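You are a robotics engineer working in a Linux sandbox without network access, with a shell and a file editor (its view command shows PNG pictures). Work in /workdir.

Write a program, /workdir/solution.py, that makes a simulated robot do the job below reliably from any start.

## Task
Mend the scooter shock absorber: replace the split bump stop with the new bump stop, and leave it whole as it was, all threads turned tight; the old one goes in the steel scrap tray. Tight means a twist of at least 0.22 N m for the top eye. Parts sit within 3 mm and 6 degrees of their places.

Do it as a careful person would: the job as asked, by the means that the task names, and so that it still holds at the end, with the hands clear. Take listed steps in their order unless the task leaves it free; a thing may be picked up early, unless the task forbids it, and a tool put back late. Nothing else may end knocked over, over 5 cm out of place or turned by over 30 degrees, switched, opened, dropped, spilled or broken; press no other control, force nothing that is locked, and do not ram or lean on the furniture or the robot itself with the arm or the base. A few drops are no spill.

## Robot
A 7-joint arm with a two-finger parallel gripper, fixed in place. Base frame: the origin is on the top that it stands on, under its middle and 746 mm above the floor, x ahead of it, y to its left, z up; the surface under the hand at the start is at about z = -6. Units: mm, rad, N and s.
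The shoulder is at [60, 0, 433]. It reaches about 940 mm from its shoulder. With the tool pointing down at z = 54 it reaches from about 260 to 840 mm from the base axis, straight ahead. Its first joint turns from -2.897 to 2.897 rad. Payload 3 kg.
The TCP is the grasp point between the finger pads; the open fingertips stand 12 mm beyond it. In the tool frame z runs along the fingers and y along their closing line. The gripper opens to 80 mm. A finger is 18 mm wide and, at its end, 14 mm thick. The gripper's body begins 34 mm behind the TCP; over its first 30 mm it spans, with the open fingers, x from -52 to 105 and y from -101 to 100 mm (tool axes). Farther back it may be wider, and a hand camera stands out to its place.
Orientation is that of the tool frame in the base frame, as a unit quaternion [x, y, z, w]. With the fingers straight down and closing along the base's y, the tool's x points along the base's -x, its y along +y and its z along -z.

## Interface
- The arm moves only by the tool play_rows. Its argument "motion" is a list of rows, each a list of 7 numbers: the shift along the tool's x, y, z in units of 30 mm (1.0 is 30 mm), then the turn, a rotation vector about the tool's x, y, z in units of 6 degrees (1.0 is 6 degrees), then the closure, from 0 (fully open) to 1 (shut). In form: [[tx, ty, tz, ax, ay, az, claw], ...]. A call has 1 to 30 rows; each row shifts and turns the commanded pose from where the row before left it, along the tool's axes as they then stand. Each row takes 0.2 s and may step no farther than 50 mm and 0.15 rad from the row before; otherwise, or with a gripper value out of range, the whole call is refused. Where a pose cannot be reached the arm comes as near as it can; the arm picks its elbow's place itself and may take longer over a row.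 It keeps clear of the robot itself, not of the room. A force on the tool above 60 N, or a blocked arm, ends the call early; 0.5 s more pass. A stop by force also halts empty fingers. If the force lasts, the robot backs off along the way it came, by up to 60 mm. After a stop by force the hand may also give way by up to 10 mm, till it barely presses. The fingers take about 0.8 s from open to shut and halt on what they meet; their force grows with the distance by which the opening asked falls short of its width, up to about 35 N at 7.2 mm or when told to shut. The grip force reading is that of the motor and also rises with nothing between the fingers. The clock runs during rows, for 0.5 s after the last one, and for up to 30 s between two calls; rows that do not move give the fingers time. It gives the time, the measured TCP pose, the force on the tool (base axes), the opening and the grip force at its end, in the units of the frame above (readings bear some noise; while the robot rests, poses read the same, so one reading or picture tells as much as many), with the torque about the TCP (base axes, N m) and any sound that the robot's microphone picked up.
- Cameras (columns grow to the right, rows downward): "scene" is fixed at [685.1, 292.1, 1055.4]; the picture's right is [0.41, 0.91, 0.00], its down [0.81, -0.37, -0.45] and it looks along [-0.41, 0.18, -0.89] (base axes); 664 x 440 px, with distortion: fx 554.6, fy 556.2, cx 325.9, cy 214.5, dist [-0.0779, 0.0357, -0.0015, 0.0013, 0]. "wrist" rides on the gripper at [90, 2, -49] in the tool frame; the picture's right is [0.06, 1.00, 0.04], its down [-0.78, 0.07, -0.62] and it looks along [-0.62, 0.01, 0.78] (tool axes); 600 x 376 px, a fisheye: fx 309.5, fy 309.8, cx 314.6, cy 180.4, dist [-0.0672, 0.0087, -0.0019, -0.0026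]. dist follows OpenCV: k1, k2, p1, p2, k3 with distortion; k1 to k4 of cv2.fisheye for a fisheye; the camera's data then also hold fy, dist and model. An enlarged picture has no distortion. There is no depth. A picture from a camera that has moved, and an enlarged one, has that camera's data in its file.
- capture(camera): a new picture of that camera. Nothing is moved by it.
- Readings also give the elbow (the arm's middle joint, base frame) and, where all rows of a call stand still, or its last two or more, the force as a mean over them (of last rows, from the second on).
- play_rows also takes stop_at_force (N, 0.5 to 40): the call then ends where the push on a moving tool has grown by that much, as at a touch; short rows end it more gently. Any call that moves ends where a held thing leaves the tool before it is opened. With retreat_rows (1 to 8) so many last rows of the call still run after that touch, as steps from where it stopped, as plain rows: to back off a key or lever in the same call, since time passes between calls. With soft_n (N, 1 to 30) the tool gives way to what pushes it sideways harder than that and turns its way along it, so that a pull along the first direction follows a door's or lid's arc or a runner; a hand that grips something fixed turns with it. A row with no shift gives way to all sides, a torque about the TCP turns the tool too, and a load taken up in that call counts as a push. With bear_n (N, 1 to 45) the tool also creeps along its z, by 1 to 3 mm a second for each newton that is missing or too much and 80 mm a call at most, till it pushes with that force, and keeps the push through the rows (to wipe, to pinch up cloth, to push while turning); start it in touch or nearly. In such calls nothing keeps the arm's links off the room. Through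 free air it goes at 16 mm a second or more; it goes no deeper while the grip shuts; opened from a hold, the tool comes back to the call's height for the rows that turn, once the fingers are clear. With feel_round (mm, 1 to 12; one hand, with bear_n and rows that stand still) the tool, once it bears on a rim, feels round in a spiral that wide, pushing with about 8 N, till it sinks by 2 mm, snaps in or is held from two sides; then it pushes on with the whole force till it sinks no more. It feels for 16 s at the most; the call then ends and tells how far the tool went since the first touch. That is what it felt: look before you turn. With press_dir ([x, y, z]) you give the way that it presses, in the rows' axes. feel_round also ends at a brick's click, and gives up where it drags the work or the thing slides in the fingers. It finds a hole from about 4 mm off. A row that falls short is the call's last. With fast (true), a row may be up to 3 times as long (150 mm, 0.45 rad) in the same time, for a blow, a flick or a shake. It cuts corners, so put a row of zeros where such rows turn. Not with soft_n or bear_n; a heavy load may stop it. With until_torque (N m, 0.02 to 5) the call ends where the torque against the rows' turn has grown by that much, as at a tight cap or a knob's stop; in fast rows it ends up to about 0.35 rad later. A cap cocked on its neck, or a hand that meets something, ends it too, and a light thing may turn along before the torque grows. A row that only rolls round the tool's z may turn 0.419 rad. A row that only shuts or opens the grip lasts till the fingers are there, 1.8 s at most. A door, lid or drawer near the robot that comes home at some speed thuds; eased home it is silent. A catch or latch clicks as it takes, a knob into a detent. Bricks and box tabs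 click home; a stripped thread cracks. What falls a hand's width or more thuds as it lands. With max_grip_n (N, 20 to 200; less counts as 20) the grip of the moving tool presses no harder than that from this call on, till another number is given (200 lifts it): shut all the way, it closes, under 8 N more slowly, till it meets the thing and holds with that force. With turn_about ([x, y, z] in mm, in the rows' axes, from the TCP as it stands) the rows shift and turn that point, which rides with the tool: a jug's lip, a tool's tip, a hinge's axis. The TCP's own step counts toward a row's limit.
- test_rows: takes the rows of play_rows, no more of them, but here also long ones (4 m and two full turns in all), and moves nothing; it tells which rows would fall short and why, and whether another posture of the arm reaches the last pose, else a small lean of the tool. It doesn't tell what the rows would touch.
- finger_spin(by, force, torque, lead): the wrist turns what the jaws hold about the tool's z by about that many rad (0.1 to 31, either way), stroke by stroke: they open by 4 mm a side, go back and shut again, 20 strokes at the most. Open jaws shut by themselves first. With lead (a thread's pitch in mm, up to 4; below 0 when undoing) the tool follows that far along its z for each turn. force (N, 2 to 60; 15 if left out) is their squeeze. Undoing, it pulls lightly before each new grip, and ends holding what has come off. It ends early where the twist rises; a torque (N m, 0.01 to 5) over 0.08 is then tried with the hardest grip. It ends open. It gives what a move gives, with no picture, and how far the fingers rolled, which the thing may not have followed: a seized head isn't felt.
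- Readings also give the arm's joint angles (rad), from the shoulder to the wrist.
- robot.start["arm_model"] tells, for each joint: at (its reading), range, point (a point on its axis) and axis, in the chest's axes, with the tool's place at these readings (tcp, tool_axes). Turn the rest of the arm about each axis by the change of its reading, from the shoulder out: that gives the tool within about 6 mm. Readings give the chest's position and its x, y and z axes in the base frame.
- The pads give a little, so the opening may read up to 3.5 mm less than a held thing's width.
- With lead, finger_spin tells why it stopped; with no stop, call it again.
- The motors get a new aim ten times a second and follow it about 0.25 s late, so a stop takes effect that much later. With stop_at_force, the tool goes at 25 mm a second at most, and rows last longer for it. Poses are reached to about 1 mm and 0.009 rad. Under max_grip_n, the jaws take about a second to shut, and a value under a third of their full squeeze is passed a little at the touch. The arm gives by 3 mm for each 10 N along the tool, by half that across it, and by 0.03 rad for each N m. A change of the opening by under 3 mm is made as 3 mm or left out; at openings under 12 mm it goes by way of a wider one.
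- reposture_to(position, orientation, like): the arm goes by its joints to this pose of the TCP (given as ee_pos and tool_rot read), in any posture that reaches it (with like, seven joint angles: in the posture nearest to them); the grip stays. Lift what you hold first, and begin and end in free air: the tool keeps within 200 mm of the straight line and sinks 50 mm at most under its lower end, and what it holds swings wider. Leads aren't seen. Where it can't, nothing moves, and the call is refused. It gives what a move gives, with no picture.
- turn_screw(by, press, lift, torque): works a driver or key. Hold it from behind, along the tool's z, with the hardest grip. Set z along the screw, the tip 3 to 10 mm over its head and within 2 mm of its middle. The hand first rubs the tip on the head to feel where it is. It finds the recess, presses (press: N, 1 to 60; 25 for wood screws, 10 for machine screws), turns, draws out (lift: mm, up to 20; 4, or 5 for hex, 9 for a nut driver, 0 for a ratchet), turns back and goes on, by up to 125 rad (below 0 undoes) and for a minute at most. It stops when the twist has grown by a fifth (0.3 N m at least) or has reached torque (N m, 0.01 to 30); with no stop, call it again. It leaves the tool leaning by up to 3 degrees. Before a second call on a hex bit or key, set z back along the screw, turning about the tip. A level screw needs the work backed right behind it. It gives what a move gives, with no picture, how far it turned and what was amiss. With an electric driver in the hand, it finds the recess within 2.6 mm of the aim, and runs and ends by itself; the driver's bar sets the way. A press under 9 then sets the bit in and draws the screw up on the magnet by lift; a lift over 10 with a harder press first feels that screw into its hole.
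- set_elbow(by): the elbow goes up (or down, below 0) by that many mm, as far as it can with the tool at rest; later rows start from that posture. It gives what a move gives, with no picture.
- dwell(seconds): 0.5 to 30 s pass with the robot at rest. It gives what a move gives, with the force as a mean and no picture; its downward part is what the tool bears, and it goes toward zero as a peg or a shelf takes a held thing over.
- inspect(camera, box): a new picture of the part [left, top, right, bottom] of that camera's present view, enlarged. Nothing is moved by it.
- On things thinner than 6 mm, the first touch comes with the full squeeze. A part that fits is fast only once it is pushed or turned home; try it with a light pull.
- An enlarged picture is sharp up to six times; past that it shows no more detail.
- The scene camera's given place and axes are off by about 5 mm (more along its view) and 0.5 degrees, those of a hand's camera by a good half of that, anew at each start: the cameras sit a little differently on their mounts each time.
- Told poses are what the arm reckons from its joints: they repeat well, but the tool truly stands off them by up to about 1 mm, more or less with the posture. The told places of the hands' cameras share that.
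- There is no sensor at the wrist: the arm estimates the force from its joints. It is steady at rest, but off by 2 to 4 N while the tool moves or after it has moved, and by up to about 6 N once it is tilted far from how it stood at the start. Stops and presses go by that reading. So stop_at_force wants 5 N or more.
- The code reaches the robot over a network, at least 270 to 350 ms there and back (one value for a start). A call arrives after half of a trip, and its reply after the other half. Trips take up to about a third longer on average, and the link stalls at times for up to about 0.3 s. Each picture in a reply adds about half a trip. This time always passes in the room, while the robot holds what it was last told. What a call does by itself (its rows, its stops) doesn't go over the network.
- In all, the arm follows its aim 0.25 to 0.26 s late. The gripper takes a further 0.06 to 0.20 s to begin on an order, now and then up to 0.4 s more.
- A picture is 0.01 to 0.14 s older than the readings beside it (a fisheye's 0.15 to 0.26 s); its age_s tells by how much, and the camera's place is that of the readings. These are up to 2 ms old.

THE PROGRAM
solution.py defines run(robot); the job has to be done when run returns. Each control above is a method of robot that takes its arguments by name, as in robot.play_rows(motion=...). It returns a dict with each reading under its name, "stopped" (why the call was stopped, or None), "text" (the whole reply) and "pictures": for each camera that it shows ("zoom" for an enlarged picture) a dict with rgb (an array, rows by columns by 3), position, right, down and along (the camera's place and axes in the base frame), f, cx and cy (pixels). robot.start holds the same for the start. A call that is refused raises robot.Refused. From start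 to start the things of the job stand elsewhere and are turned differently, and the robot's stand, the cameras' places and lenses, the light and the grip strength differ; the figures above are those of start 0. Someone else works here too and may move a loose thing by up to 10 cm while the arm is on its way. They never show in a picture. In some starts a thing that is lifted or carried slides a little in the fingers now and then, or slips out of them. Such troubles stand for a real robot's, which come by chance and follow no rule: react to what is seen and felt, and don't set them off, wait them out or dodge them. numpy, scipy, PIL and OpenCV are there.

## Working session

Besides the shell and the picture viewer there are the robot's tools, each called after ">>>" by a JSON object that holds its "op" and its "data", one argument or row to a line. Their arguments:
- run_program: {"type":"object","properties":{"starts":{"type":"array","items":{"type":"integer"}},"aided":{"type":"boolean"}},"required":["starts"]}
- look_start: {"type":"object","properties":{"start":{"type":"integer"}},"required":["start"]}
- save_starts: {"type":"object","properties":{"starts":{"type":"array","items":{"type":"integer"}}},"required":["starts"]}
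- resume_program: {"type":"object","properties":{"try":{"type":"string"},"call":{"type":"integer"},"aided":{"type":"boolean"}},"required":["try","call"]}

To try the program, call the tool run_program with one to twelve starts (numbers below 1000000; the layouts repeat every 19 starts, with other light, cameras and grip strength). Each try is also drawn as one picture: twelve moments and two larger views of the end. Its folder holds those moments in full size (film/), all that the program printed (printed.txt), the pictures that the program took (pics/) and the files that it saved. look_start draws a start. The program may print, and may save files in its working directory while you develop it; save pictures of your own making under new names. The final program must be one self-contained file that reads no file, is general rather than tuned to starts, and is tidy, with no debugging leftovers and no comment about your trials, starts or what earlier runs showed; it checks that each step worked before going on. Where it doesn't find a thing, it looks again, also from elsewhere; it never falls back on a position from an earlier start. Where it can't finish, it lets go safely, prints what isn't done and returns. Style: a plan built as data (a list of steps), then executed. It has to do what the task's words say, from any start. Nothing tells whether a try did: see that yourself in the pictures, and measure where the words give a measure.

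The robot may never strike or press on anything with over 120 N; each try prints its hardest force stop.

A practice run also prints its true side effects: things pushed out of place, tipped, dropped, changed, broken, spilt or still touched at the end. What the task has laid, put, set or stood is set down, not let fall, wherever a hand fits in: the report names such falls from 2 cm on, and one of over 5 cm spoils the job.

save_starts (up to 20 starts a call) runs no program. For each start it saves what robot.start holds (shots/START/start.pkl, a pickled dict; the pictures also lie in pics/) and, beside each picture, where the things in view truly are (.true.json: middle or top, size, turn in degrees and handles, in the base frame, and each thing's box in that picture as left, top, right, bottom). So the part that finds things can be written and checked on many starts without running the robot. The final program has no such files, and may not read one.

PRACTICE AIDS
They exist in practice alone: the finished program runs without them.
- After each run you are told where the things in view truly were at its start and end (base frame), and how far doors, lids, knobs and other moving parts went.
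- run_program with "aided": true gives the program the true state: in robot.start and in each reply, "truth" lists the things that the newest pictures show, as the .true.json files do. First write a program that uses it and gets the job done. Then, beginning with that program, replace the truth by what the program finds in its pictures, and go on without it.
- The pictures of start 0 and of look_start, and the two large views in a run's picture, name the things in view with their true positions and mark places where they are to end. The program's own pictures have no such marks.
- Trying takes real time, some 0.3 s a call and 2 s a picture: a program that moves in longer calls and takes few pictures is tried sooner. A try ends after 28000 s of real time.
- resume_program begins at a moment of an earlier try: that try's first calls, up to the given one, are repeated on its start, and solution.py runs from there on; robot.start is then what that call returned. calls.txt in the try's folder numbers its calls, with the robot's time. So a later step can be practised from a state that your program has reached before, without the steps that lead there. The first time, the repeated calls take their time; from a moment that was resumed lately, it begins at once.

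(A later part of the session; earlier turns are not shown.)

View /workdir/dev/a.png

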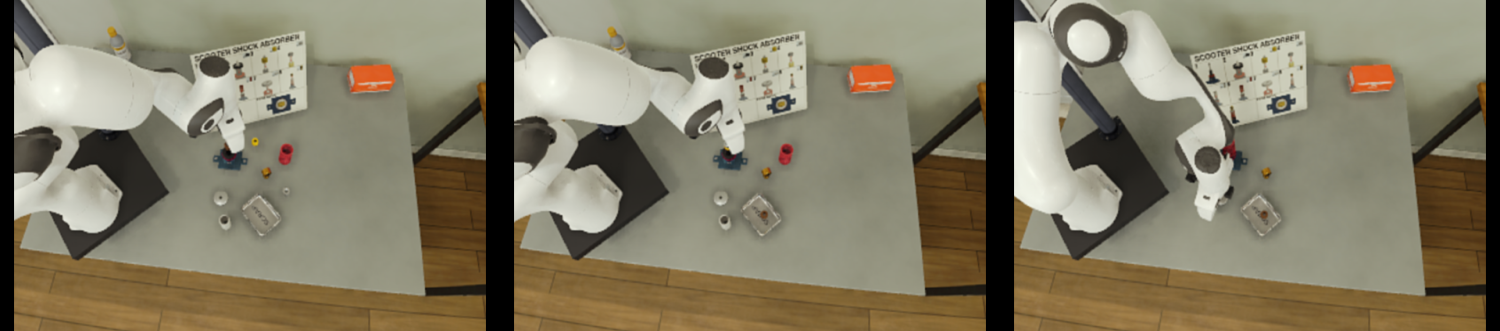

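```bash
cd /workdir && wc -l src/*.py solution.py && cat dev/build.sh
```

```text
   235 src/arm.py
   159 src/bench.py
   631 src/mechanic.py
    77 src/things.py
   356 src/vision.py
  1458 solution.py
  2916 total
#!/bin/bash
# build.sh [dev files...]: solution.py = src + extras
cd /workdir; cat src/arm.py src/vision.py src/things.py src/bench.py src/mechanic.py > solution.py
for f in "$@"; do cat dev/$f.py >> solution.py; done
python3 -c "import solution" ; rm -rf __pycache__; wc -l solution.py
```

```bash
cd /workdir && cat src/things.py
```

```text
@dataclass(frozen=True, eq=False)
class Thing:
    """A loose thing at its nominal size, with its foot at the origin."""

    name: str
    colour: tuple
    solids: list
    height: float
    width: float = 0.0
    waist: float = 0.0          # the height at which it is gripped
    seat: float = 0.0           # the height of its foot in the absorber
    squeeze: float = 30.0
    reversible: bool = True     # alike at both ends
    other_rests: tuple = ()     # turns that lay it on its other faces
    soft: bool = False          # squashed by the grip
    slack: float = 1.0          # how roughly its shape is known
    least_support: float = 0.55     # the share of its edges that a picture must show


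ON_SIDE = turn(LEFT * np.pi / 2)
ON_FACE = turn(AHEAD * np.pi / 2)
STOP_CORE = Solid(11.2, 0.0, 18.0, bore=5.45, sunk=1.1, flanks=False)

EYE = Thing("top eye", YELLOW,
            [Solid(12.4, 0.0, 14.7, sides=6), Solid(14.95, -9.1, 9.1).moved(UP * 31.7, ON_FACE),
             Solid(8.3, -10.0, 10.0, flanks=False).moved(UP * 31.7, ON_FACE)],
            47.0, width=20.0, waist=31.7, seat=157.0, squeeze=40.0, reversible=False,
            other_rests=(turn(AHEAD * 1.62), turn(LEFT * 1.5)))
PLATE = Thing("top plate", GREY, [Solid(24.0, 0.1, 8.6), Solid(5.5, 0.0, 11.2, flanks=False)],
              11.5, width=48.0, waist=4.5, seat=145.5, reversible=False,
              other_rests=(ON_SIDE, turn(LEFT * np.pi)), least_support=0.72)
SPRING = Thing("coil spring", RED, [Solid(21.9, 0.1, 76.0, bore=16.85)],
               76.0, width=44.0, waist=62.0, seat=69.5, other_rests=(ON_SIDE,))
SLEEVE = Thing("dust sleeve", GREY, [Solid(16.0, 0.6, 67.4), Solid(13.9, 0.1, 67.9, flanks=False)],
               68.0, width=32.0, waist=56.0, seat=69.5, squeeze=20.0, other_rests=(ON_SIDE,), least_support=0.65)
RING = Thing("steel stop ring", GREY, [Solid(12.2, 0.5, 9.5), Solid(6.7, 0.0, 10.0, flanks=False)],
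             10.0, width=24.0, waist=5.0, seat=123.0, other_rests=(ON_SIDE,), least_support=0.72)
OLD_STOP = Thing("split bump stop", BROWN, [STOP_CORE, Solid(12.2, 1.4, 16.6)],
                 18.0, width=24.0, waist=13.0, seat=105.0, squeeze=20.0, other_rests=(ON_SIDE,), soft=True)
NEW_STOP = Thing("new bump stop", YELLOW,
                 [STOP_CORE, Solid(12.2, 1.4, 5.0), Solid(12.2, 7.6, 10.4), Solid(12.2, 13.0, 16.6)],
                 18.0, width=24.0, waist=13.0, seat=105.0, squeeze=20.0, other_rests=(ON_SIDE,), soft=True)
TRAY = Thing("scrap tray", GREY, [block(112.0, 86.0, 0.0, 23.0, flare=1.1, flanks=False)], 23.0,
             slack=2.5, least_support=0.62)
STACK = (OLD_STOP, RING, SLEEVE, SPRING, PLATE, EYE)
UNDER = {RING: NEW_STOP, SLEEVE: RING, SPRING: SLEEVE, PLATE: SPRING, EYE: PLATE}

ROD_TIP = 172.8
PITCH = 1.3
TIGHTENING_TORQUE = 0.45    # N m: the 0.22 asked for, plus what the arm's own friction may add to the reading
BASE_SOLIDS = [block(79.9, 70.1, 1.9, 4.5, flanks=False), block(124.1, 23.9, 1.6, 1.9, flanks=False)]
STRUT_SOLIDS = [block(125.0, 24.0, -9.0, 5.5), block(80.0, 70.0, -9.0, 6.0), block(36.0, 44.0, 0.0, 45.0),
                Solid(26.0, 45.0, 60.0), Solid(22.5, 60.0, 69.5), Solid(11.8, 69.5, 105.0)]
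ROD_SOLIDS = [Solid(5.2, 105.0, ROD_TIP, sides=12)]
TRAY_WALLS = [wall for side in (-1, 1) for wall in (block(128.0, 10.0, 0.0, 24.0, at=LEFT * 45.0 * side),
                                                    block(10.0, 100.0, 0.0, 24.0, at=AHEAD * 59.0 * side))]
LEAFLET_SLOPE = 0.95
LEAFLET_SOLIDS = [block(480.0, 360.0, -120.0, 0.0, at=LEFT * 180.0)]
STAND = Body([block(420.0, 400.0, -20.0, 105.0)], [-50.0, 0.0, 0.0])


@cache
def finger_solids(opening):
    return [solid for side in (-LEFT, LEFT) for solid in (
        block(18.0, 14.0, -8.0, FINGERTIP, at=side * (opening / 2 + 7.0)),
        block(22.0, 26.0, -PALM, -8.0, at=side * (opening / 2 + 15.0)))]


def hand_solids(lens):
    """The gripper's body, its camera and the wrist, in the tool's axes."""
    return [block(34.0, 202.0, -70.0, -PALM), block(52.0, 202.0, -105.0, -70.0),
            block(28.0, 34.0, -82.0, -44.0, at=-AHEAD * 38.0),
            block(40.0, 32.0, -20.0, 20.0, at=lens + [7.0, 0.0, -10.0]),
            block(80.0, 24.0, -88.0, -68.0, at=AHEAD * 55.0),
            Solid(52.0, -170.0, -105.0, sides=8), Solid(125.0, -290.0, -170.0, sides=8)]
```

```bash
cd /workdir && cat src/bench.py
```

```text
CELL = 4.0
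YAWS = np.arange(24) * np.pi / 12


def level_grid(middle, reach):
    steps = np.arange(-reach, reach + 1.0, CELL)
    return middle + steps[:, None, None] * AHEAD + steps[:, None] * LEFT


def inside(cells):
    """How far each cell of a grid lies inside the marked ones."""
    return ndimage.distance_transform_edt(cells) * CELL


def spot_absorber(views):
    """Where the views show a blue base under a red spring under a golden eye, or None."""
    cells = level_grid(np.zeros(3), 900.0).reshape(-1, 3)
    ring = heading(YAWS[::2])
    marks = ((BLUE, ring * 30.0), (RED, np.vstack([ring * 17.0 + UP * z for z in (60.0, 85.0, 110.0)])),
             (YELLOW, np.vstack([ring * 7.0 + UP * z for z in (170.0, 185.0)])))
    cells = cells[np.any([view.read(view.coloured(YELLOW), cells + UP * 180.0) == 1 for view in views], axis=0)]
    score = np.zeros(len(cells))
    for view in views:
        shares = [np.mean(view.read(view.coloured(colour), cells[:, None] + points) == 1, axis=1)
                  for colour, points in marks]
        score += np.cbrt(np.prod(shares, axis=0))
    return cells[score > 0.9 * score.max()].mean(axis=0) if np.any(score > 0.35) else None


def measure_absorber(pictures, base):
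    """Fits the whole absorber to pictures from all round it; returns its base, its eye and the camera's mount."""
    views = as_given = [View(picture) for picture in pictures]
    eye = triangulate(views, [Body(EYE.solids, base.place(UP * EYE.seat * size), turn(UP * yaw), base.scale * size)
                              for yaw in YAWS / 2 for size in (0.92, 0.96, 1.0, 1.04, 1.08)], 16.0)
    whole = Body(BASE_SOLIDS, at_height(eye.pos, base.pos[2]), base.rot, (eye.pos[2] - base.pos[2]) / EYE.seat)
    eye, mount = Body(EYE.solids, eye.pos, eye.rot, whole.scale), np.zeros(6)
    spread = [5.0, 5.0, 15.0, 0.001, 0.001, 0.05, 0.06, 2.0, 2.0, 3.0, 0.004, 0.004, 0.004]
    for slack in (4.0, 3.0, 2.0, 1.5, 1.0, 1.0):
        on_top = eye.moved(-whole.pos).moved(rot=whole.rot.T)
        solids = (BASE_SOLIDS + [PLATE.solids[0].moved(UP * PLATE.seat)]
                  + [solid.moved(UP * on_top.pos[2] / whole.scale, on_top.rot) for solid in EYE.solids])
        column = [Body([Solid(25.0, 45.0, 60.0), Solid(22.0, 60.0, PLATE.seat)], whole.pos, whole.rot, whole.scale)]
        whole, mount = snap(as_given, Body(solids, whole.pos, whole.rot, whole.scale), spread, slack,
                            screens=column, mount=mount)
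        views = [View(picture, mount) for picture in pictures]
        eye, _ = snap(views, Body(EYE.solids, whole.place(UP * EYE.seat), eye.rot, whole.scale),
                      [0.0, 0.0, 1.0, 0.0, 0.0, 0.1], slack)
    if np.mean([support(view, whole, column) for view in views]) < 0.65:
        raise Failed("the absorber could not be measured")
    return Body(BASE_SOLIDS, whole.pos, whole.rot, whole.scale), eye, mount


class Bench:
    """What is known of the table and of the things on it."""

    def __init__(self, base, eye, views):
        self.base, self.level, self.scale = base, base.pos[2], base.scale
        self.tip = base.place(UP * ROD_TIP)
        self.strut = Body(STRUT_SOLIDS, base.pos, base.rot, base.scale)
        self.rod = Body(ROD_SOLIDS, base.pos, base.rot, base.scale)
        self.things = {part: self.seated(part) for part in STACK} | {EYE: eye}
        self.cells = level_grid(base.pos, 560.0)
        self.free = np.any([view.read(view.bare, self.cells) == 1 for view in views], axis=0)
        bridged = inside(inside(~self.free) < 80.0) >= 80.0
        self.table = ndimage.binary_fill_holes(bridged) & (apart(self.cells, base.pos) < 510.0)
        self.leaflet = self.find_leaflet(views)

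    def find_leaflet(self, views):
        """The sloping board that faces the absorber: paper with bare table before it and at its ends."""
        paper = np.any([view.read(view.pale, self.cells) == 1 for view in views], axis=0) & ~self.free
        found = []
        for yaw in np.radians(np.arange(0.0, 360.0, 2.0)):
            along, back, _ = np.moveaxis(level_grid(np.zeros(3), 300.0) @ turn(UP * yaw), -1, 0)
            along, behind = np.abs(along), (back > 0) & (back < 60)
            zones = ((paper, behind & (along < 205)), (self.free, behind & (along > 225) & (along < 270)),
                     (self.free, (back <= 0) & (back > -30) & (along < 205)))
            face, ends, front = (cv2.filter2D(np.float32(mask), -1, zone / zone.sum(), borderType=cv2.BORDER_CONSTANT)
                                 for mask, zone in zones)
            absorber = (self.base.pos - self.cells) @ turn(UP * yaw)
            faces_it = (np.abs(absorber[..., 0]) < 180.0) & (np.abs(absorber[..., 1] + 170.0) < 110.0)
            score = face * front * np.abs(ends) ** 0.08 * faces_it
            found.append((score.max(), yaw, score.argmax()))
        score, yaw, cell = max(found)
        if score < 0.4:
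            raise Failed("the leaflet was not seen")
        return Body(LEAFLET_SOLIDS, self.cells.reshape(-1, 3)[cell], turn(UP * yaw) @ turn(AHEAD * LEAFLET_SLOPE))

    def seated(self, part):
        return Body(part.solids, self.base.place(UP * part.seat), self.base.rot, self.scale)

    def on_rod(self, body):
        return apart(body.middle, self.tip) < 15.0 and body.bottom > self.level + 50.0

    def over_seat(self, part):
        return self.things[part].pos[2] - self.seated(part).pos[2]

    def has_sunk(self, part):
        """Whether a part sits so low on the rod that the one under it must be missing."""
        return self.on_rod(self.things[part]) and self.over_seat(part) < -8.0

    def is_seated(self, part, within=3.0):
        body = self.things[part]
        return self.on_rod(body) and body.axis[2] > 0.996 and self.over_seat(part) < within and not self.has_sunk(part)

    def on_thread(self, part):
        return part is EYE and self.is_seated(EYE, within=11.0)

    def in_tray(self, part):
        spot = at_height(self.things[part].middle, self.level + 10.0)
        return TRAY in self.things and self.things[TRAY].depth(spot) > 0.0

    def summit(self):
        return max([self.tip[2]] + [body.top for body in self.things.values()])

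    def obstacles(self, but=None, absorber=True):
        bodies = [Body(TRAY_WALLS, body.pos, body.rot, body.scale) if thing is TRAY else body
                  for thing, body in self.things.items() if thing is not but and (absorber or not self.on_rod(body))]
        return bodies + [self.leaflet, STAND] + [self.strut, self.rod] * absorber

    def rests(self, thing, point):
        """The ways in which a thing can lie at a point of the table, or on something flat there."""
        flats = [self.base] + [body for other, body in self.things.items() if other is PLATE and 0 < thing.width < 30]
        ground = max([self.level] + [body.top for body in flats if body.depth(at_height(point, self.level + 3.0)) > 0])
        bodies = []
        for rest in (np.eye(3), *thing.other_rests):
            standing = abs(rest[2, 2]) > 0.9
            count = 1 if standing and thing not in (EYE, TRAY) else 24 if standing or thing.reversible else 48
            for yaw in np.arange(count) * np.pi / 24:
                body = Body(thing.solids, point, turn(UP * yaw) @ rest, 1.0 if thing is TRAY else self.scale)
                sunk = body.pos[2] if rest[2, 2] > 0.9 else body.bottom
                bodies.append(body.moved(at_height(point - body.middle, ground - sunk)))
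        return bodies

    def strangers(self, view, thing, hand):
        """Where a wide view shows something unknown that could be the thing, the likeliest first."""
        known = view.covered(self.obstacles(but=thing) + [hand])
        shown = view.coloured(thing.colour) & ~view.bare & ~ndimage.binary_dilation(known, iterations=2)
        size = 110.0 if thing is TRAY else np.sqrt(thing.width * max(thing.width, thing.height))
        patches = view.read(shown, self.cells + UP * min(size, thing.height) / 2) == 1
        patches = ndimage.binary_fill_holes(patches & self.table)
        share = ndimage.gaussian_filter(np.float32(patches), 0.4 * size / CELL)
        peaks = (share == ndimage.maximum_filter(share, 9)) & (share > 0.25)
        return self.cells[peaks][np.argsort(-share[peaks])]

    def parking_spots(self, shoulder, spare):
        """Free spots with room for the hand and some to spare, those near the absorber and in the open first."""
        good = (inside(self.free) > 55.0) & (inside(self.table) > 75.0)
        good &= (apart(self.cells, self.tip) > 145.0 + spare) & (np.abs(apart(self.cells, shoulder) - 530.0) < 190.0)
        spots = self.cells[good]
        for thing, body in self.things.items():
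            spots = spots[apart(spots, body.middle) > {TRAY: 125.0, NEW_STOP: 125.0}.get(thing, 92.0) + spare]
        costs = apart(spots, self.tip) + sum(3.0 * np.maximum(wall.depth(spots) + 140.0, 0.0)
                                             for wall in (self.leaflet, STAND))
        spots = spots[np.argsort(costs)]
        while len(spots):
            yield spots[0]
            spots = spots[apart(spots, spots[0]) > 40.0]
```

```bash
cd /workdir && cat src/arm.py
```

```text
"""Replaces the split bump stop of a scooter shock absorber.

The absorber is surveyed with the wrist camera, taken apart down to the bump stop, and built up
again with the new stop. Things are found by fitting simple solids to the edges in the pictures.
PLAN, at the end, lists the steps. Lengths are in mm and angles in rad.
"""
import heapq
from contextlib import suppress
from copy import copy
from dataclasses import dataclass
from functools import cache, cached_property
from itertools import islice, product
from typing import NamedTuple

import cv2
import numpy as np
from scipy import ndimage
from scipy.spatial.transform import Rotation

AHEAD, LEFT, UP = np.eye(3)
FINGERTIP = 12.0
PALM = 37.4
FULL_OPENING = 80.0


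class Failed(Exception):
    """A step did not work."""


class Slipped(Failed):
    """The held part has left the fingers."""


def unit(v):
    return v / (np.linalg.norm(v, axis=-1, keepdims=True) + 1e-12)


def turn(rotvec):
    return Rotation.from_rotvec(rotvec).as_matrix()


def rotvec(matrix):
    return Rotation.from_matrix(matrix).as_rotvec()


def wrap(angle, middle=0.0, period=2 * np.pi):
    return (angle - middle + period / 2) % period - period / 2 + middle


def heading(angle):
    return np.stack([np.cos(angle), np.sin(angle), np.zeros_like(angle)], axis=-1)


def bearing(vector):
    return np.arctan2(vector[1], vector[0])


def at_height(point, z):
    return np.array([point[0], point[1], z], float)


def apart(one, other):
    """The level distance between points."""
    return np.linalg.norm((one - other)[..., :2], axis=-1)


def hand_rot(yaw, lean=0.0):
    """Fingers down with the camera on the side `yaw`; a lean lifts the camera over them."""
    return turn(UP * yaw) @ np.diag([1.0, -1.0, -1.0]) @ turn(LEFT * lean)


def hand_yaw(rot):
    return np.arctan2(rot[0, 1], -rot[1, 1])


def lean_for(upward):
    """The hand's lean at which a direction in the tool's axes points up."""
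    return np.arctan2(upward[0], -upward[2])


class Arm:
    """Moves the hand to poses in the base frame and keeps track of the commanded pose."""

    MID_TWIST = 0.785
    STILL = (np.zeros(3), np.zeros(3))

    def __init__(self, robot):
        self.robot = robot
        self.reading = robot.start
        self.aim_pos, self.aim_rot = self.pos, self.rot
        self.opening = FULL_OPENING
        self.holding = False
        self.idle_torques = []
        self.shoulder = np.add(robot.start["arm_model"]["point"][0], robot.start["chest position"])

    @property
    def pos(self):
        return np.array(self.reading["ee_pos"], float)

    @property
    def rot(self):
        return Rotation.from_quat(self.reading["tool_rot"]).as_matrix()

    @property
    def joints(self):
        return list(self.reading["joint angles"])

    @property
    def width(self):
        return self.reading["width"]

    @property
    def torque(self):
        """The torque on the hand about the upright, less what the empty hand has read lately."""
        return self.reading["ft_torque"][2] - float(np.median(self.idle_torques[-40:]))

    def rest_yaw(self, point):
        """The yaw at which the camera is on the robot's side of the hand."""
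        return bearing(point - self.shoulder) + np.pi

    def twist(self, point, yaw):
        """How far the wrist is turned from its rest, within the range of the last joint."""
        return wrap(yaw - self.rest_yaw(point), self.MID_TWIST)

    def pose_at(self, joints):
        """The hand's position and rotation at these joint angles."""
        model = self.robot.start["arm_model"]
        pos, rot = np.array(model["tcp"]), np.transpose(model["tool_axes"])
        for i in reversed(range(len(joints))):
            spin = turn(np.multiply(model["axis"][i], joints[i] - model["at"][i]))
            pos, rot = model["point"][i] + spin @ (pos - model["point"][i]), spin @ rot
        return pos + self.robot.start["chest position"], rot

    def rows(self, steps):
        claw = 1.0 - self.opening / FULL_OPENING
        return [np.r_[shift / 30.0, spin / np.radians(6.0), claw].tolist() for shift, spin in steps]

    def steps(self, poses, speed, spin, rest):
        """Steps of (shift, turn) through (position, rotation) poses; long ones swing round the shoulder."""
        steps, pos, rot = [], self.aim_pos, self.aim_rot
        for goal in poses:
            ends = []
            for end_pos, end_rot in ((pos, rot), goal):
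                yaw, lean, swing = hand_yaw(end_rot), lean_for(end_rot[2]), self.rest_yaw(end_pos)
                yaw = swing + self.twist(end_pos, yaw)
                swing *= apart(pos, goal[0]) > 250.0
                ends.append(np.r_[turn(-UP * swing) @ (end_pos - self.shoulder), swing,
                                  yaw, lean, rotvec(hand_rot(yaw, lean).T @ end_rot)])
            way = ends[1] - ends[0]
            length = np.linalg.norm([*way[:3], way[3] * max(np.linalg.norm(end[:2]) for end in ends)])
            count = int(np.ceil(max(length / speed, np.linalg.norm(way[4:]) / spin) - 1e-6))
            for state in np.linspace(*ends, count + 1)[1:]:
                next_pos = self.shoulder + turn(UP * state[3]) @ state[:3]
                next_rot = hand_rot(*state[4:6]) @ turn(state[6:])
                steps.append((rot.T @ (next_pos - pos), rotvec(rot.T @ next_rot)))
                pos, rot = next_pos, next_rot
            steps += [self.STILL] * (rest if count else 0)
        return steps or [self.STILL]

    def play(self, steps, **options):
        """Plays steps; returns why they were stopped, or None."""
        for first in range(0, len(steps), 30):
            batch = steps[first:first + 30]
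            self.reading = self.robot.play_rows(motion=self.rows(batch), **options)
            path = [(self.aim_pos, self.aim_rot)]
            for shift, spin in batch:
                pos, rot = path[-1]
                path += [(pos + rot @ shift * part, rot @ turn(spin * part)) for part in np.linspace(0.05, 1, 20)]
            stopped, text, pos, rot = self.reading["stopped"], self.reading["text"], self.pos, self.rot
            if "out of reach" in text:
                stopped = stopped or "out of reach"
            if "measured one" in text or "out of reach" in text or "bear_n" in options:
                self.aim_pos, self.aim_rot = pos, rot
            elif stopped:
                self.aim_pos, self.aim_rot = min(path, key=lambda pose: np.hypot(
                    np.linalg.norm(pose[0] - pos), 100 * np.linalg.norm(pose[1] - rot)))
            else:
                self.aim_pos, self.aim_rot = path[-1]
            if not self.holding:
                self.idle_torques.append(self.reading["ft_torque"][2])
            elif self.width < 6.0 or "left the tool" in text:
                self.holding = False
                raise Slipped("the part slipped out of the fingers")
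            if stopped:
                return stopped
        return None

    def move(self, *poses, speed=35.0, spin=0.14, rest=1, **options):
        return self.play(self.steps(poses, speed, spin, rest), **options)

    def reaches(self, *poses):
        ways = (self.steps(poses, 35.0 * coarse, 0.14 * coarse, 0) for coarse in np.arange(1.0, 9.0, 0.25))
        rows = self.rows(next(steps for steps in ways if len(steps) <= 30))
        return "every row is in reach" in self.robot.test_rows(motion=rows)["text"]

    def reposture(self, pos, rot, like):
        """Goes to a pose by the joints, in the posture nearest to the angles `like`; tells whether the arm could."""
        try:
            self.reading = self.robot.reposture_to(position=pos.tolist(), like=like,
                                                   orientation=Rotation.from_matrix(rot).as_quat().tolist())
        except self.robot.Refused:
            return False
        self.aim_pos, self.aim_rot = (self.pos, self.rot) if self.reading["stopped"] else (pos, rot)
        return True

    def shift(self, by, **options):
        return self.move((self.aim_pos + by, self.aim_rot), **options)

    def sink(self, z, force, speed=3.0):
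        """Goes straight down to a height; tells whether something was touched on the way."""
        return bool(self.shift(UP * (z - self.pos[2]), speed=speed, stop_at_force=force))

    def close_in(self, pos, rot):
        """Comes down on a pose in short stages, making up for what the arm's friction leaves over."""
        shift, spin = np.zeros(3), np.zeros(3)
        for gap in (10.0, 5.0, 0.0):
            if self.move((pos + UP * gap + shift, turn(spin) @ rot), speed=5.0, stop_at_force=10):
                raise Failed("the hand met something on its way down")
            shift += pos + UP * gap - self.pos
            spin += rotvec(rot @ self.rot.T)

    def roll(self, angle, sink=0.0, spin=0.4, **options):
        """Turns about the fingers' axis, clockwise as seen from the wrist."""
        count = max(1, int(np.ceil(abs(angle) / spin)))
        return self.play([(UP * sink * (i == 0), UP * angle / count) for i in range(count)], **options)

    def jaws(self, *openings, **options):
        """Sets the jaws to one opening after the other."""
        self.holding, rows = False, []
        for opening in openings:
            self.opening = min(opening, FULL_OPENING)
            rows += self.rows([self.STILL])
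        self.reading = self.robot.play_rows(motion=rows, **options)
        if self.reading["stopped"]:
            self.aim_pos, self.aim_rot = self.pos, self.rot
```

```bash
cd /workdir && sed -n 1,330p src/mechanic.py
```

```text
LOOKOUT_Z = 400.0
LOOKOUT_LEAN = 0.5
LOOKOUTS = [(150.0, 0.0, 0.0), (-60.0, -100.0, 0.0), (0.0, 0.0, -1.5)]     # outward, aside, twist
MORE_LOOKOUTS = [(60.0, -260.0, -0.8), (60.0, 260.0, 0.8), (0.0, 0.0, 1.5), (-40.0, 0.0, 3.0)]
TUCKED_POSTURES = [[2.8, -1.1, 0.3, 2.7, 0.0, 2.2, 1.57], [2.8, -1.1, 0.3, 2.7, 0.0, 2.2, 0.0],
                   [0.8, -1.1, 0.0, 2.7, 0.0, 2.2, 0.0]]    # from behind to the front, with the hand drawn in
LEANS = (0.0, -0.2, -0.4, 0.25, 0.5, 0.7, 0.8, np.pi / 2)


class Option(NamedTuple):
    """A pose of the hand that would serve."""

    cost: float
    pos: np.ndarray
    rot: np.ndarray
    opening: float
    body: Body = None       # the part that it takes
    square: bool = True     # whether the part can be stood upright


class Mechanic:
    """The steps of the job. Each looks how things stand first, so that it can be repeated after a mishap."""

    def __init__(self, robot):
        self.robot, self.arm = robot, Arm(robot)
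        self.first_view, self.first_pose = View(robot.start["pictures"]["wrist"]), (self.arm.pos, self.arm.rot)
        self.hand_solids = hand_solids((self.first_view.position - self.arm.pos) @ self.arm.rot)
        self.mount = np.zeros(6)
        self.bench = None
        self.posture = self.arm.joints  # the joint angles at which the absorber was measured
        self.part = self.held = None    # the part in the fingers, and its body in the tool's axes
        self.loosened = False           # whether the eye has been turned yet
        self.free_run = 0.0             # how far the eye turns on its thread, at least, before it is tight
        self.chosen = self.first_pose   # the pose chosen last
        self.unlucky = []               # chosen poses at which a step failed

    # Looking

    def capture(self, camera="wrist"):
        return self.robot.capture(camera=camera)["pictures"][camera]

    def enlarge(self, point, radius):
        """An enlarged picture of what lies round a point, from the wrist camera."""
        view, (pos, rot) = self.first_view, self.first_pose
        point = pos + rot @ self.arm.rot.T @ (point - self.arm.pos)
        half = np.clip(radius * view.density(point), 45, view.size[1] // 2 - 1)
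        middle = np.clip(view.project(point), half, view.size - half)
        box = np.r_[middle - half, middle + half].astype(int).tolist()
        return self.robot.inspect(camera="wrist", box=box)["pictures"]["zoom"]

    def view_of(self, body, margin):
        radius = np.linalg.norm(body.hull - body.middle, axis=1).max() + margin
        return View(self.enlarge(body.middle, radius), self.mount)

    def hand(self, pos, rot, *openings):
        return Body(self.hand_solids + [solid for each in openings for solid in finger_solids(round(each))], pos, rot)

    def fingers(self):
        return Body(finger_solids(round(self.arm.width)), self.arm.pos, self.arm.rot)

    def load(self):
        return self.held.moved(self.arm.pos, self.arm.rot)

    def lookouts(self, middle, places=LOOKOUTS):
        """Takes the camera from one high place over the table to the next."""
        arm = self.arm
        yaw, distance = arm.rest_yaw(middle), apart(middle, arm.shoulder)
        for outward, aside, twist in places:
            distant = np.clip(distance + outward, 280.0, 580.0)
            pos = at_height(arm.shoulder - turn(UP * yaw) @ [distant, aside, 0.0], LOOKOUT_Z)
            above = at_height(arm.aim_pos, max(LOOKOUT_Z, arm.aim_pos[2]))
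            eased = hand_rot(hand_yaw(arm.aim_rot), np.clip(lean_for(arm.aim_rot[2]), 0.0, LOOKOUT_LEAN))
            arm.move((above, eased), (pos, hand_rot(yaw + twist, LOOKOUT_LEAN * (twist < 2.0))), rest=2)
            if arm.reading["stopped"]:
                raise Failed("the way to a lookout was blocked")
            yield self.capture()

    def find_on_table(self, thing, point):
        guesses = self.bench.rests(thing, point)
        view = self.view_of(guesses[0], 25.0)
        others = [self.fingers(), *self.bench.obstacles(but=thing)] + ([self.load()] if self.arm.holding else [])
        screens = [body for body in others if body.hides(guesses[0].hull, view.position, 20.0).any()]
        spread = [8.0, 8.0, 1.5 * (thing is not TRAY), 0.0, 0.0, 0.2, 0.03 * (thing is TRAY)]
        return recognise(view, thing, guesses, 20.0, spread, screens)

    def find_on_rod(self, part, upside_down):
        """The part at any height on the rod, upright or else cocked."""
        bench, seated = self.bench, self.bench.seated(part)
        view, screens = self.view_of(seated.moved(UP * 8.0), 18.0), [bench.rod, self.fingers()]
        rots = [turn(UP * yaw) for yaw in YAWS / 2] if part is EYE else [turn(LEFT * np.pi * upside_down)]
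        lifts = np.arange(0.0, bench.tip[2] - seated.pos[2], 8.0 if part is EYE else 3.0)
        upright = [seated.moved(UP * lift, rot, seated.middle) for lift in lifts for rot in rots]
        tilts = turn(0.3 * heading(YAWS[::3]))
        cocked = [body.moved(rot=tilt, about=body.pos) for body in upright[::2] for tilt in tilts]
        return (recognise(view, part, upright, 4.0, [0.5, 0.5, 4.0, 0.02, 0.02, 0.2], screens)
                or recognise(view, part, cocked, 6.0, [2.0, 2.0, 4.0, 0.15, 0.15, 0.2], screens))

    def find_in_hand(self):
        """Measures how the part lies in the fingers, in which it may have tilted or slid down."""
        pos, rot, strain = self.arm.pos, self.arm.rot, np.ones(3)
        if self.part.soft:
            strain[1] = (self.arm.width + 0.5) / (self.part.width * self.bench.scale)
        expected = self.held.moved(pos, rot * strain)
        tilts, sags = np.array(list(product(np.arange(-8, 9) * 0.06, (0.0, 4.0, 8.0, 12.0, 16.0)))).T
        guesses = [expected.moved(-UP * sag, turn(rot[:, 1] * tilt), expected.place(UP * self.part.waist))
                   for tilt, sag in zip(tilts, sags)]
        body = recognise(self.view_of(expected, 14.0), self.part, guesses, 6.0 + 0.12 * self.part.height,
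                         [3.0, 0.4, 3.0, 0.01, 0.15, 0.01], [self.fingers()], rot, 0.3 * np.abs(tilts) + 0.002 * sags)
        if body is not None:
            self.held = body.moved(-pos).moved(rot=(rot / strain).T)

    def take_stock(self, *wanted):
        """Looks over the table until the wanted things and the known ones have been seen twice at one place."""
        bench = self.bench
        sightings = {thing: [body] for thing, body in bench.things.items() if not bench.on_rod(body)}
        sightings |= {thing: [] for thing in wanted if thing not in bench.things}
        for count, picture in enumerate(self.lookouts(bench.tip, LOOKOUTS + MORE_LOOKOUTS), 1):
            view = View(picture, self.mount)
            for thing, earlier in list(sightings.items()):
                points = [body.middle for body in earlier] + list(bench.strangers(view, thing, self.fingers())[:3])
                finds = (self.find_on_table(thing, point) for point in points if view.shows(view.project(point), 10.0))
                body = next(filter(None, finds), None)
                if body and any(apart(body.middle, each.middle) < 8.0 * thing.slack for each in earlier):
                    bench.things[thing] = body
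                    del sightings[thing]
                elif body:
                    earlier.append(body)
            if not sightings or (count >= len(LOOKOUTS) and sightings.keys().isdisjoint(wanted)):
                return
        for thing in sightings.keys() - bench.things.keys():
            if not sightings[thing]:
                raise Failed(f"the {thing.name} was not found")
            bench.things[thing] = sightings[thing][-1]

    def check_rod(self, part):
        """Looks whether, and how, a part sits on the rod."""
        bench = self.bench
        last = bench.things.pop(part, bench.seated(part))
        self.go_over_rod(max(bench.tip[2] + 10.0, bench.seated(part).top) + 32.0)
        body = self.find_on_rod(part, last.axis[2] < 0.0 and not part.reversible)
        if body is not None:
            bench.things[part] = body.moved(UP * np.clip(bench.seated(part).bottom - body.bottom, 0.0, 3.0))
        return body is not None

    def check_table(self, thing, rot):
        """Looks from close above whether a thing lies where it should, and notes how it lies."""
        expected = self.bench.things[thing]
        height = (70.0 if thing is TRAY else 45.0) - 100.0 * min(lean_for(rot[2]), 0.0)
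        self.go(at_height(expected.middle, expected.top + height), rot)
        body = self.find_on_table(thing, expected.middle)
        if body is None:
            del self.bench.things[thing]
            self.unlucky.append(self.chosen)
            self.take_stock(thing)
            return False
        self.bench.things[thing] = body
        return np.linalg.norm(body.middle - expected.middle) < 8.0 * thing.slack

    # Moving

    def route(self, pos, rot):
        """A way to a pose: up, across with the fingers down and clear of all that stands, and down."""
        start, start_rot = self.arm.aim_pos, self.arm.aim_rot
        if apart(start, pos) < 25.0 and np.linalg.norm(rotvec(rot @ start_rot.T)) < 0.35:
            return [(at_height(pos if pos[2] < start[2] else start, max(pos[2], start[2])), rot), (pos, rot)]
        rots = [start_rot, hand_rot(hand_yaw(start_rot)), hand_rot(hand_yaw(rot)), rot]
        load = [self.hand(np.zeros(3), np.eye(3), 0.0)] + [self.held] * self.arm.holding
        hang = -min(body.moved(rot=each).bottom for body in load for each in rots)
        z = max(self.bench.summit() + hang + 25.0, pos[2])
        ends = [at_height(start, max(z, start[2]))] * 2 + [at_height(pos, z)] * 2
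        return [*zip(ends, rots), (pos, rot)]

    def travel(self, *poses):
        stopped = self.arm.move(*poses, speed=18.0 if self.arm.holding else 35.0, rest=2)
        if stopped:
            raise Failed(f"the hand was held up on its way: {stopped}")

    def go(self, pos, rot):
        self.travel(*self.route(pos, rot))

    def unwind(self):
        """Rises into free air, turns the fingers down and takes about the posture of the survey."""
        arm = self.arm
        high = at_height(arm.aim_pos, LOOKOUT_Z)
        arm.move((high, arm.aim_rot), speed=18.0)
        if arm.pos[2] > 260.0:
            arm.reposture(high, hand_rot(arm.rest_yaw(high)), self.posture)

    def go_over_rod(self, z):
        """Goes over the rod in about the posture of the survey, since the arm's errors change with its posture."""
        arm, tip = self.arm, self.bench.tip
        rot = hand_rot(arm.rest_yaw(tip))
        self.go(at_height(tip, z), rot)
        if abs(arm.joints[2] - self.posture[2]) > 0.8:
            self.unwind()
            self.go(at_height(tip, z), rot)

    def choose(self, options, obstacles):
        """The cheapest of the options that the hand has room and reach for."""
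        arm, bench, queue, tests_left = self.arm, self.bench, [], 60
        now = arm.twist(arm.aim_pos, hand_yaw(arm.aim_rot))
        for i, (cost, pos, rot, *_) in enumerate(options):
            twist = arm.twist(pos, hand_yaw(rot))
            outward = -rot[:, 2] @ heading(arm.rest_yaw(pos))
            cost += 100.0 * max(0.0, outward - apart(pos, arm.shoulder) / 900.0)
            cost += 60.0 * sum(apart(pos, at) < 50.0 and np.sum(rot * way) > 2.85 for at, way in self.unlucky)
            if abs(twist - arm.MID_TWIST) < 2.7:
                heapq.heappush(queue, (cost + 2.0 * abs(twist) + abs(twist - now), i, False))
        while queue and tests_left:
            cost, i, has_room = heapq.heappop(queue)
            _, pos, rot, opening, *_ = options[i]
            if has_room:
                if arm.reaches(*self.route(pos, rot)):
                    self.chosen = pos, rot
                    return options[i]
                tests_left -= 1
                continue
            hand = self.hand(pos, rot, opening, opening - 16.0)
            if hand.bottom > bench.level + 1.0 and hand.gap(bench.rod) > 1.0:
                room = min(hand.gap(body) for body in obstacles)
                if room > -3.0:
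                    heapq.heappush(queue, (cost + max(0.0, 14.0 - room) ** 2 / 4 - 40.0 * min(room, 0.0), i, True))
        raise Failed("the hand has no room or no reach there")

    def approach(self, thing, plan):
        """Goes over a thing on the table, planning anew until it is seen to lie where it was; returns the plan."""
        if thing not in self.bench.things:
            self.take_stock(thing)
        for _ in range(5):
            if self.check_table(thing, plan().rot):
                return plan()
        raise Failed(f"the {thing.name} does not stay where it is")

    # Handling

    def grips(self, part, body):
        """The ways to take a part with the jaws closing level; they close askew only where nothing else fits."""
        bench, options = self.bench, []
        on_rod, standing = bench.on_rod(body), abs(body.axis[2]) > 0.75
        all_round = standing and part is not EYE
        along = self.arm.rest_yaw(body.pos) if all_round else bearing(body.rot[:, 0] if standing else body.axis)
        ends = [body]
        if part.reversible and not standing:
            ends.append(body.moved(rot=turn(body.rot[:, 1] * np.pi), about=body.place(UP * part.height / 2)))
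        floor = max(body.bottom, bench.level) if body.axis[2] > 0.75 else bench.level
        height, waist = part.height * bench.scale, part.waist * bench.scale
        highest = height - waist + FINGERTIP - min(0.45 * height, 9.0)
        under_palm = bench.tip[2] + 4.0 - PALM - bench.seated(part).pos[2] - waist
        for end, offset, lean in product(ends, YAWS, LEANS):
            square = all_round or abs(np.sin(offset)) < 0.1
            if (on_rod and part is EYE and (lean or not square)) or not (square or end is body):
                continue
            rot = hand_rot(along + offset, lean)
            righted = lean_for(end.axis @ rot)
            if square:
                pos, span = end.place(UP * part.waist), np.ptp(body.hull @ rot[:, 1])
                cost = 25.0 * min(abs(righted), 1.9) ** 2 + 100.0 * (abs(righted) > 1.9) + 40.0 * (righted < -1.2)
                cost += 25.0 * (part is EYE and righted > 0.6)
            else:
                local = (body.hull - body.middle) @ hand_rot(along + offset)
                between = local[np.abs(local[:, 0]) < 12.0, 1]
                pos, span = body.middle + rot[:, 1] * (between.min() + between.max()) / 2, np.ptp(between)
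                cost = 130.0 + 60.0 * np.sin(2 * offset) ** 2
            rise = max(0.0, floor + 2.0 + FINGERTIP * np.cos(lean) + 9.0 * abs(np.sin(lean)) - pos[2])
            if square and abs(righted) < 0.6:
                rise = max(rise, min(under_palm, highest))
            options += [Option(cost + 25.0 * lean ** 2 - spare + 8.0 * higher, pos + UP * (rise + higher), rot,
                               min(span + spare, FULL_OPENING), end, square)
                        for spare, higher in product((20.0, 7.0), (0.0, 4.5)) if span < FULL_OPENING - 3.0]
        return options

    def shut_on(self, part):
        """Shuts the jaws; on the fixed eye they close in stages, so as not to strike it."""
        width = part.width * self.bench.scale
        if part is EYE and self.bench.on_rod(self.bench.things[EYE]):
            self.arm.jaws(width + 5.0, width + 1.0)
        self.arm.jaws(0.0, max_grip_n=part.squeeze)
        if self.arm.width < 0.6 * width:
            raise Failed(f"the jaws missed the {part.name}")
        self.arm.holding = True

    def take(self, part):
        """Takes hold of a part just seen on the rod, or lying on the table; tells whether the grip is square."""
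        arm, bench = self.arm, self.bench
        on_rod = bench.on_rod(bench.things[part])

        def plan():
            option = self.choose(self.grips(part, bench.things[part]), bench.obstacles(part, absorber=not on_rod))
            arm.opening = option.opening
            return option

        grip = plan() if on_rod else self.approach(part, plan)
        self.go(at_height(grip.pos, max(bench.tip[2] * on_rod, grip.body.top) + 24.0), grip.rot)
        arm.close_in(grip.pos + UP * 4.0, grip.rot)
        arm.shift(-UP * 4.0, stop_at_force=10)
        self.shut_on(part)
        held = grip.body.moved(-arm.pos).moved(rot=arm.rot.T)
        held = held.moved(rot=turn(unit(np.cross(LEFT, held.axis)) * held.axis[1] * grip.square))
        self.part, self.held = part, held.moved(-LEFT * held.middle[1])     # the jaws square and centre it
        return grip.square

    def lift(self):
        """Lifts the held part off the rod or the table."""
        arm, bench = self.arm, self.bench
        body = self.load()
        rise = max(bench.tip[2] + 8.0 - body.bottom, 0.0) if bench.on_rod(body) else 15.0
        bench.things.pop(self.part, None)
        top = arm.aim_pos + UP * rise
        if all(arm.move((top, arm.aim_rot), speed=5.0, stop_at_force=25) for _ in range(3)):
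            raise Failed(f"the {self.part.name} does not come free")

    def pose_over(self, point, yaw, lean=None):
        """The hand's pose that stands the held part on a point; one held by its foot goes upside down."""
        if lean is None:
            lean = lean_for(self.held.axis)
            lean = lean if abs(lean) < 1.9 else wrap(lean + np.pi)
        rot = hand_rot(yaw, lean)
        body = self.held.moved(rot=rot)
        return point - at_height(body.pos if body.axis[2] > 0.99 else body.middle, body.bottom), rot

    def set_down(self, pos, rot):
        """Lowers the held part until it touches, lets go and rises."""
        arm = self.arm
        self.go(pos + UP * 10.0, rot)
        if not arm.sink(pos[2] - 16.0, 5, speed=1.0):
            raise Failed(f"the {self.part.name} found nothing to stand on")
        self.let_go()
```

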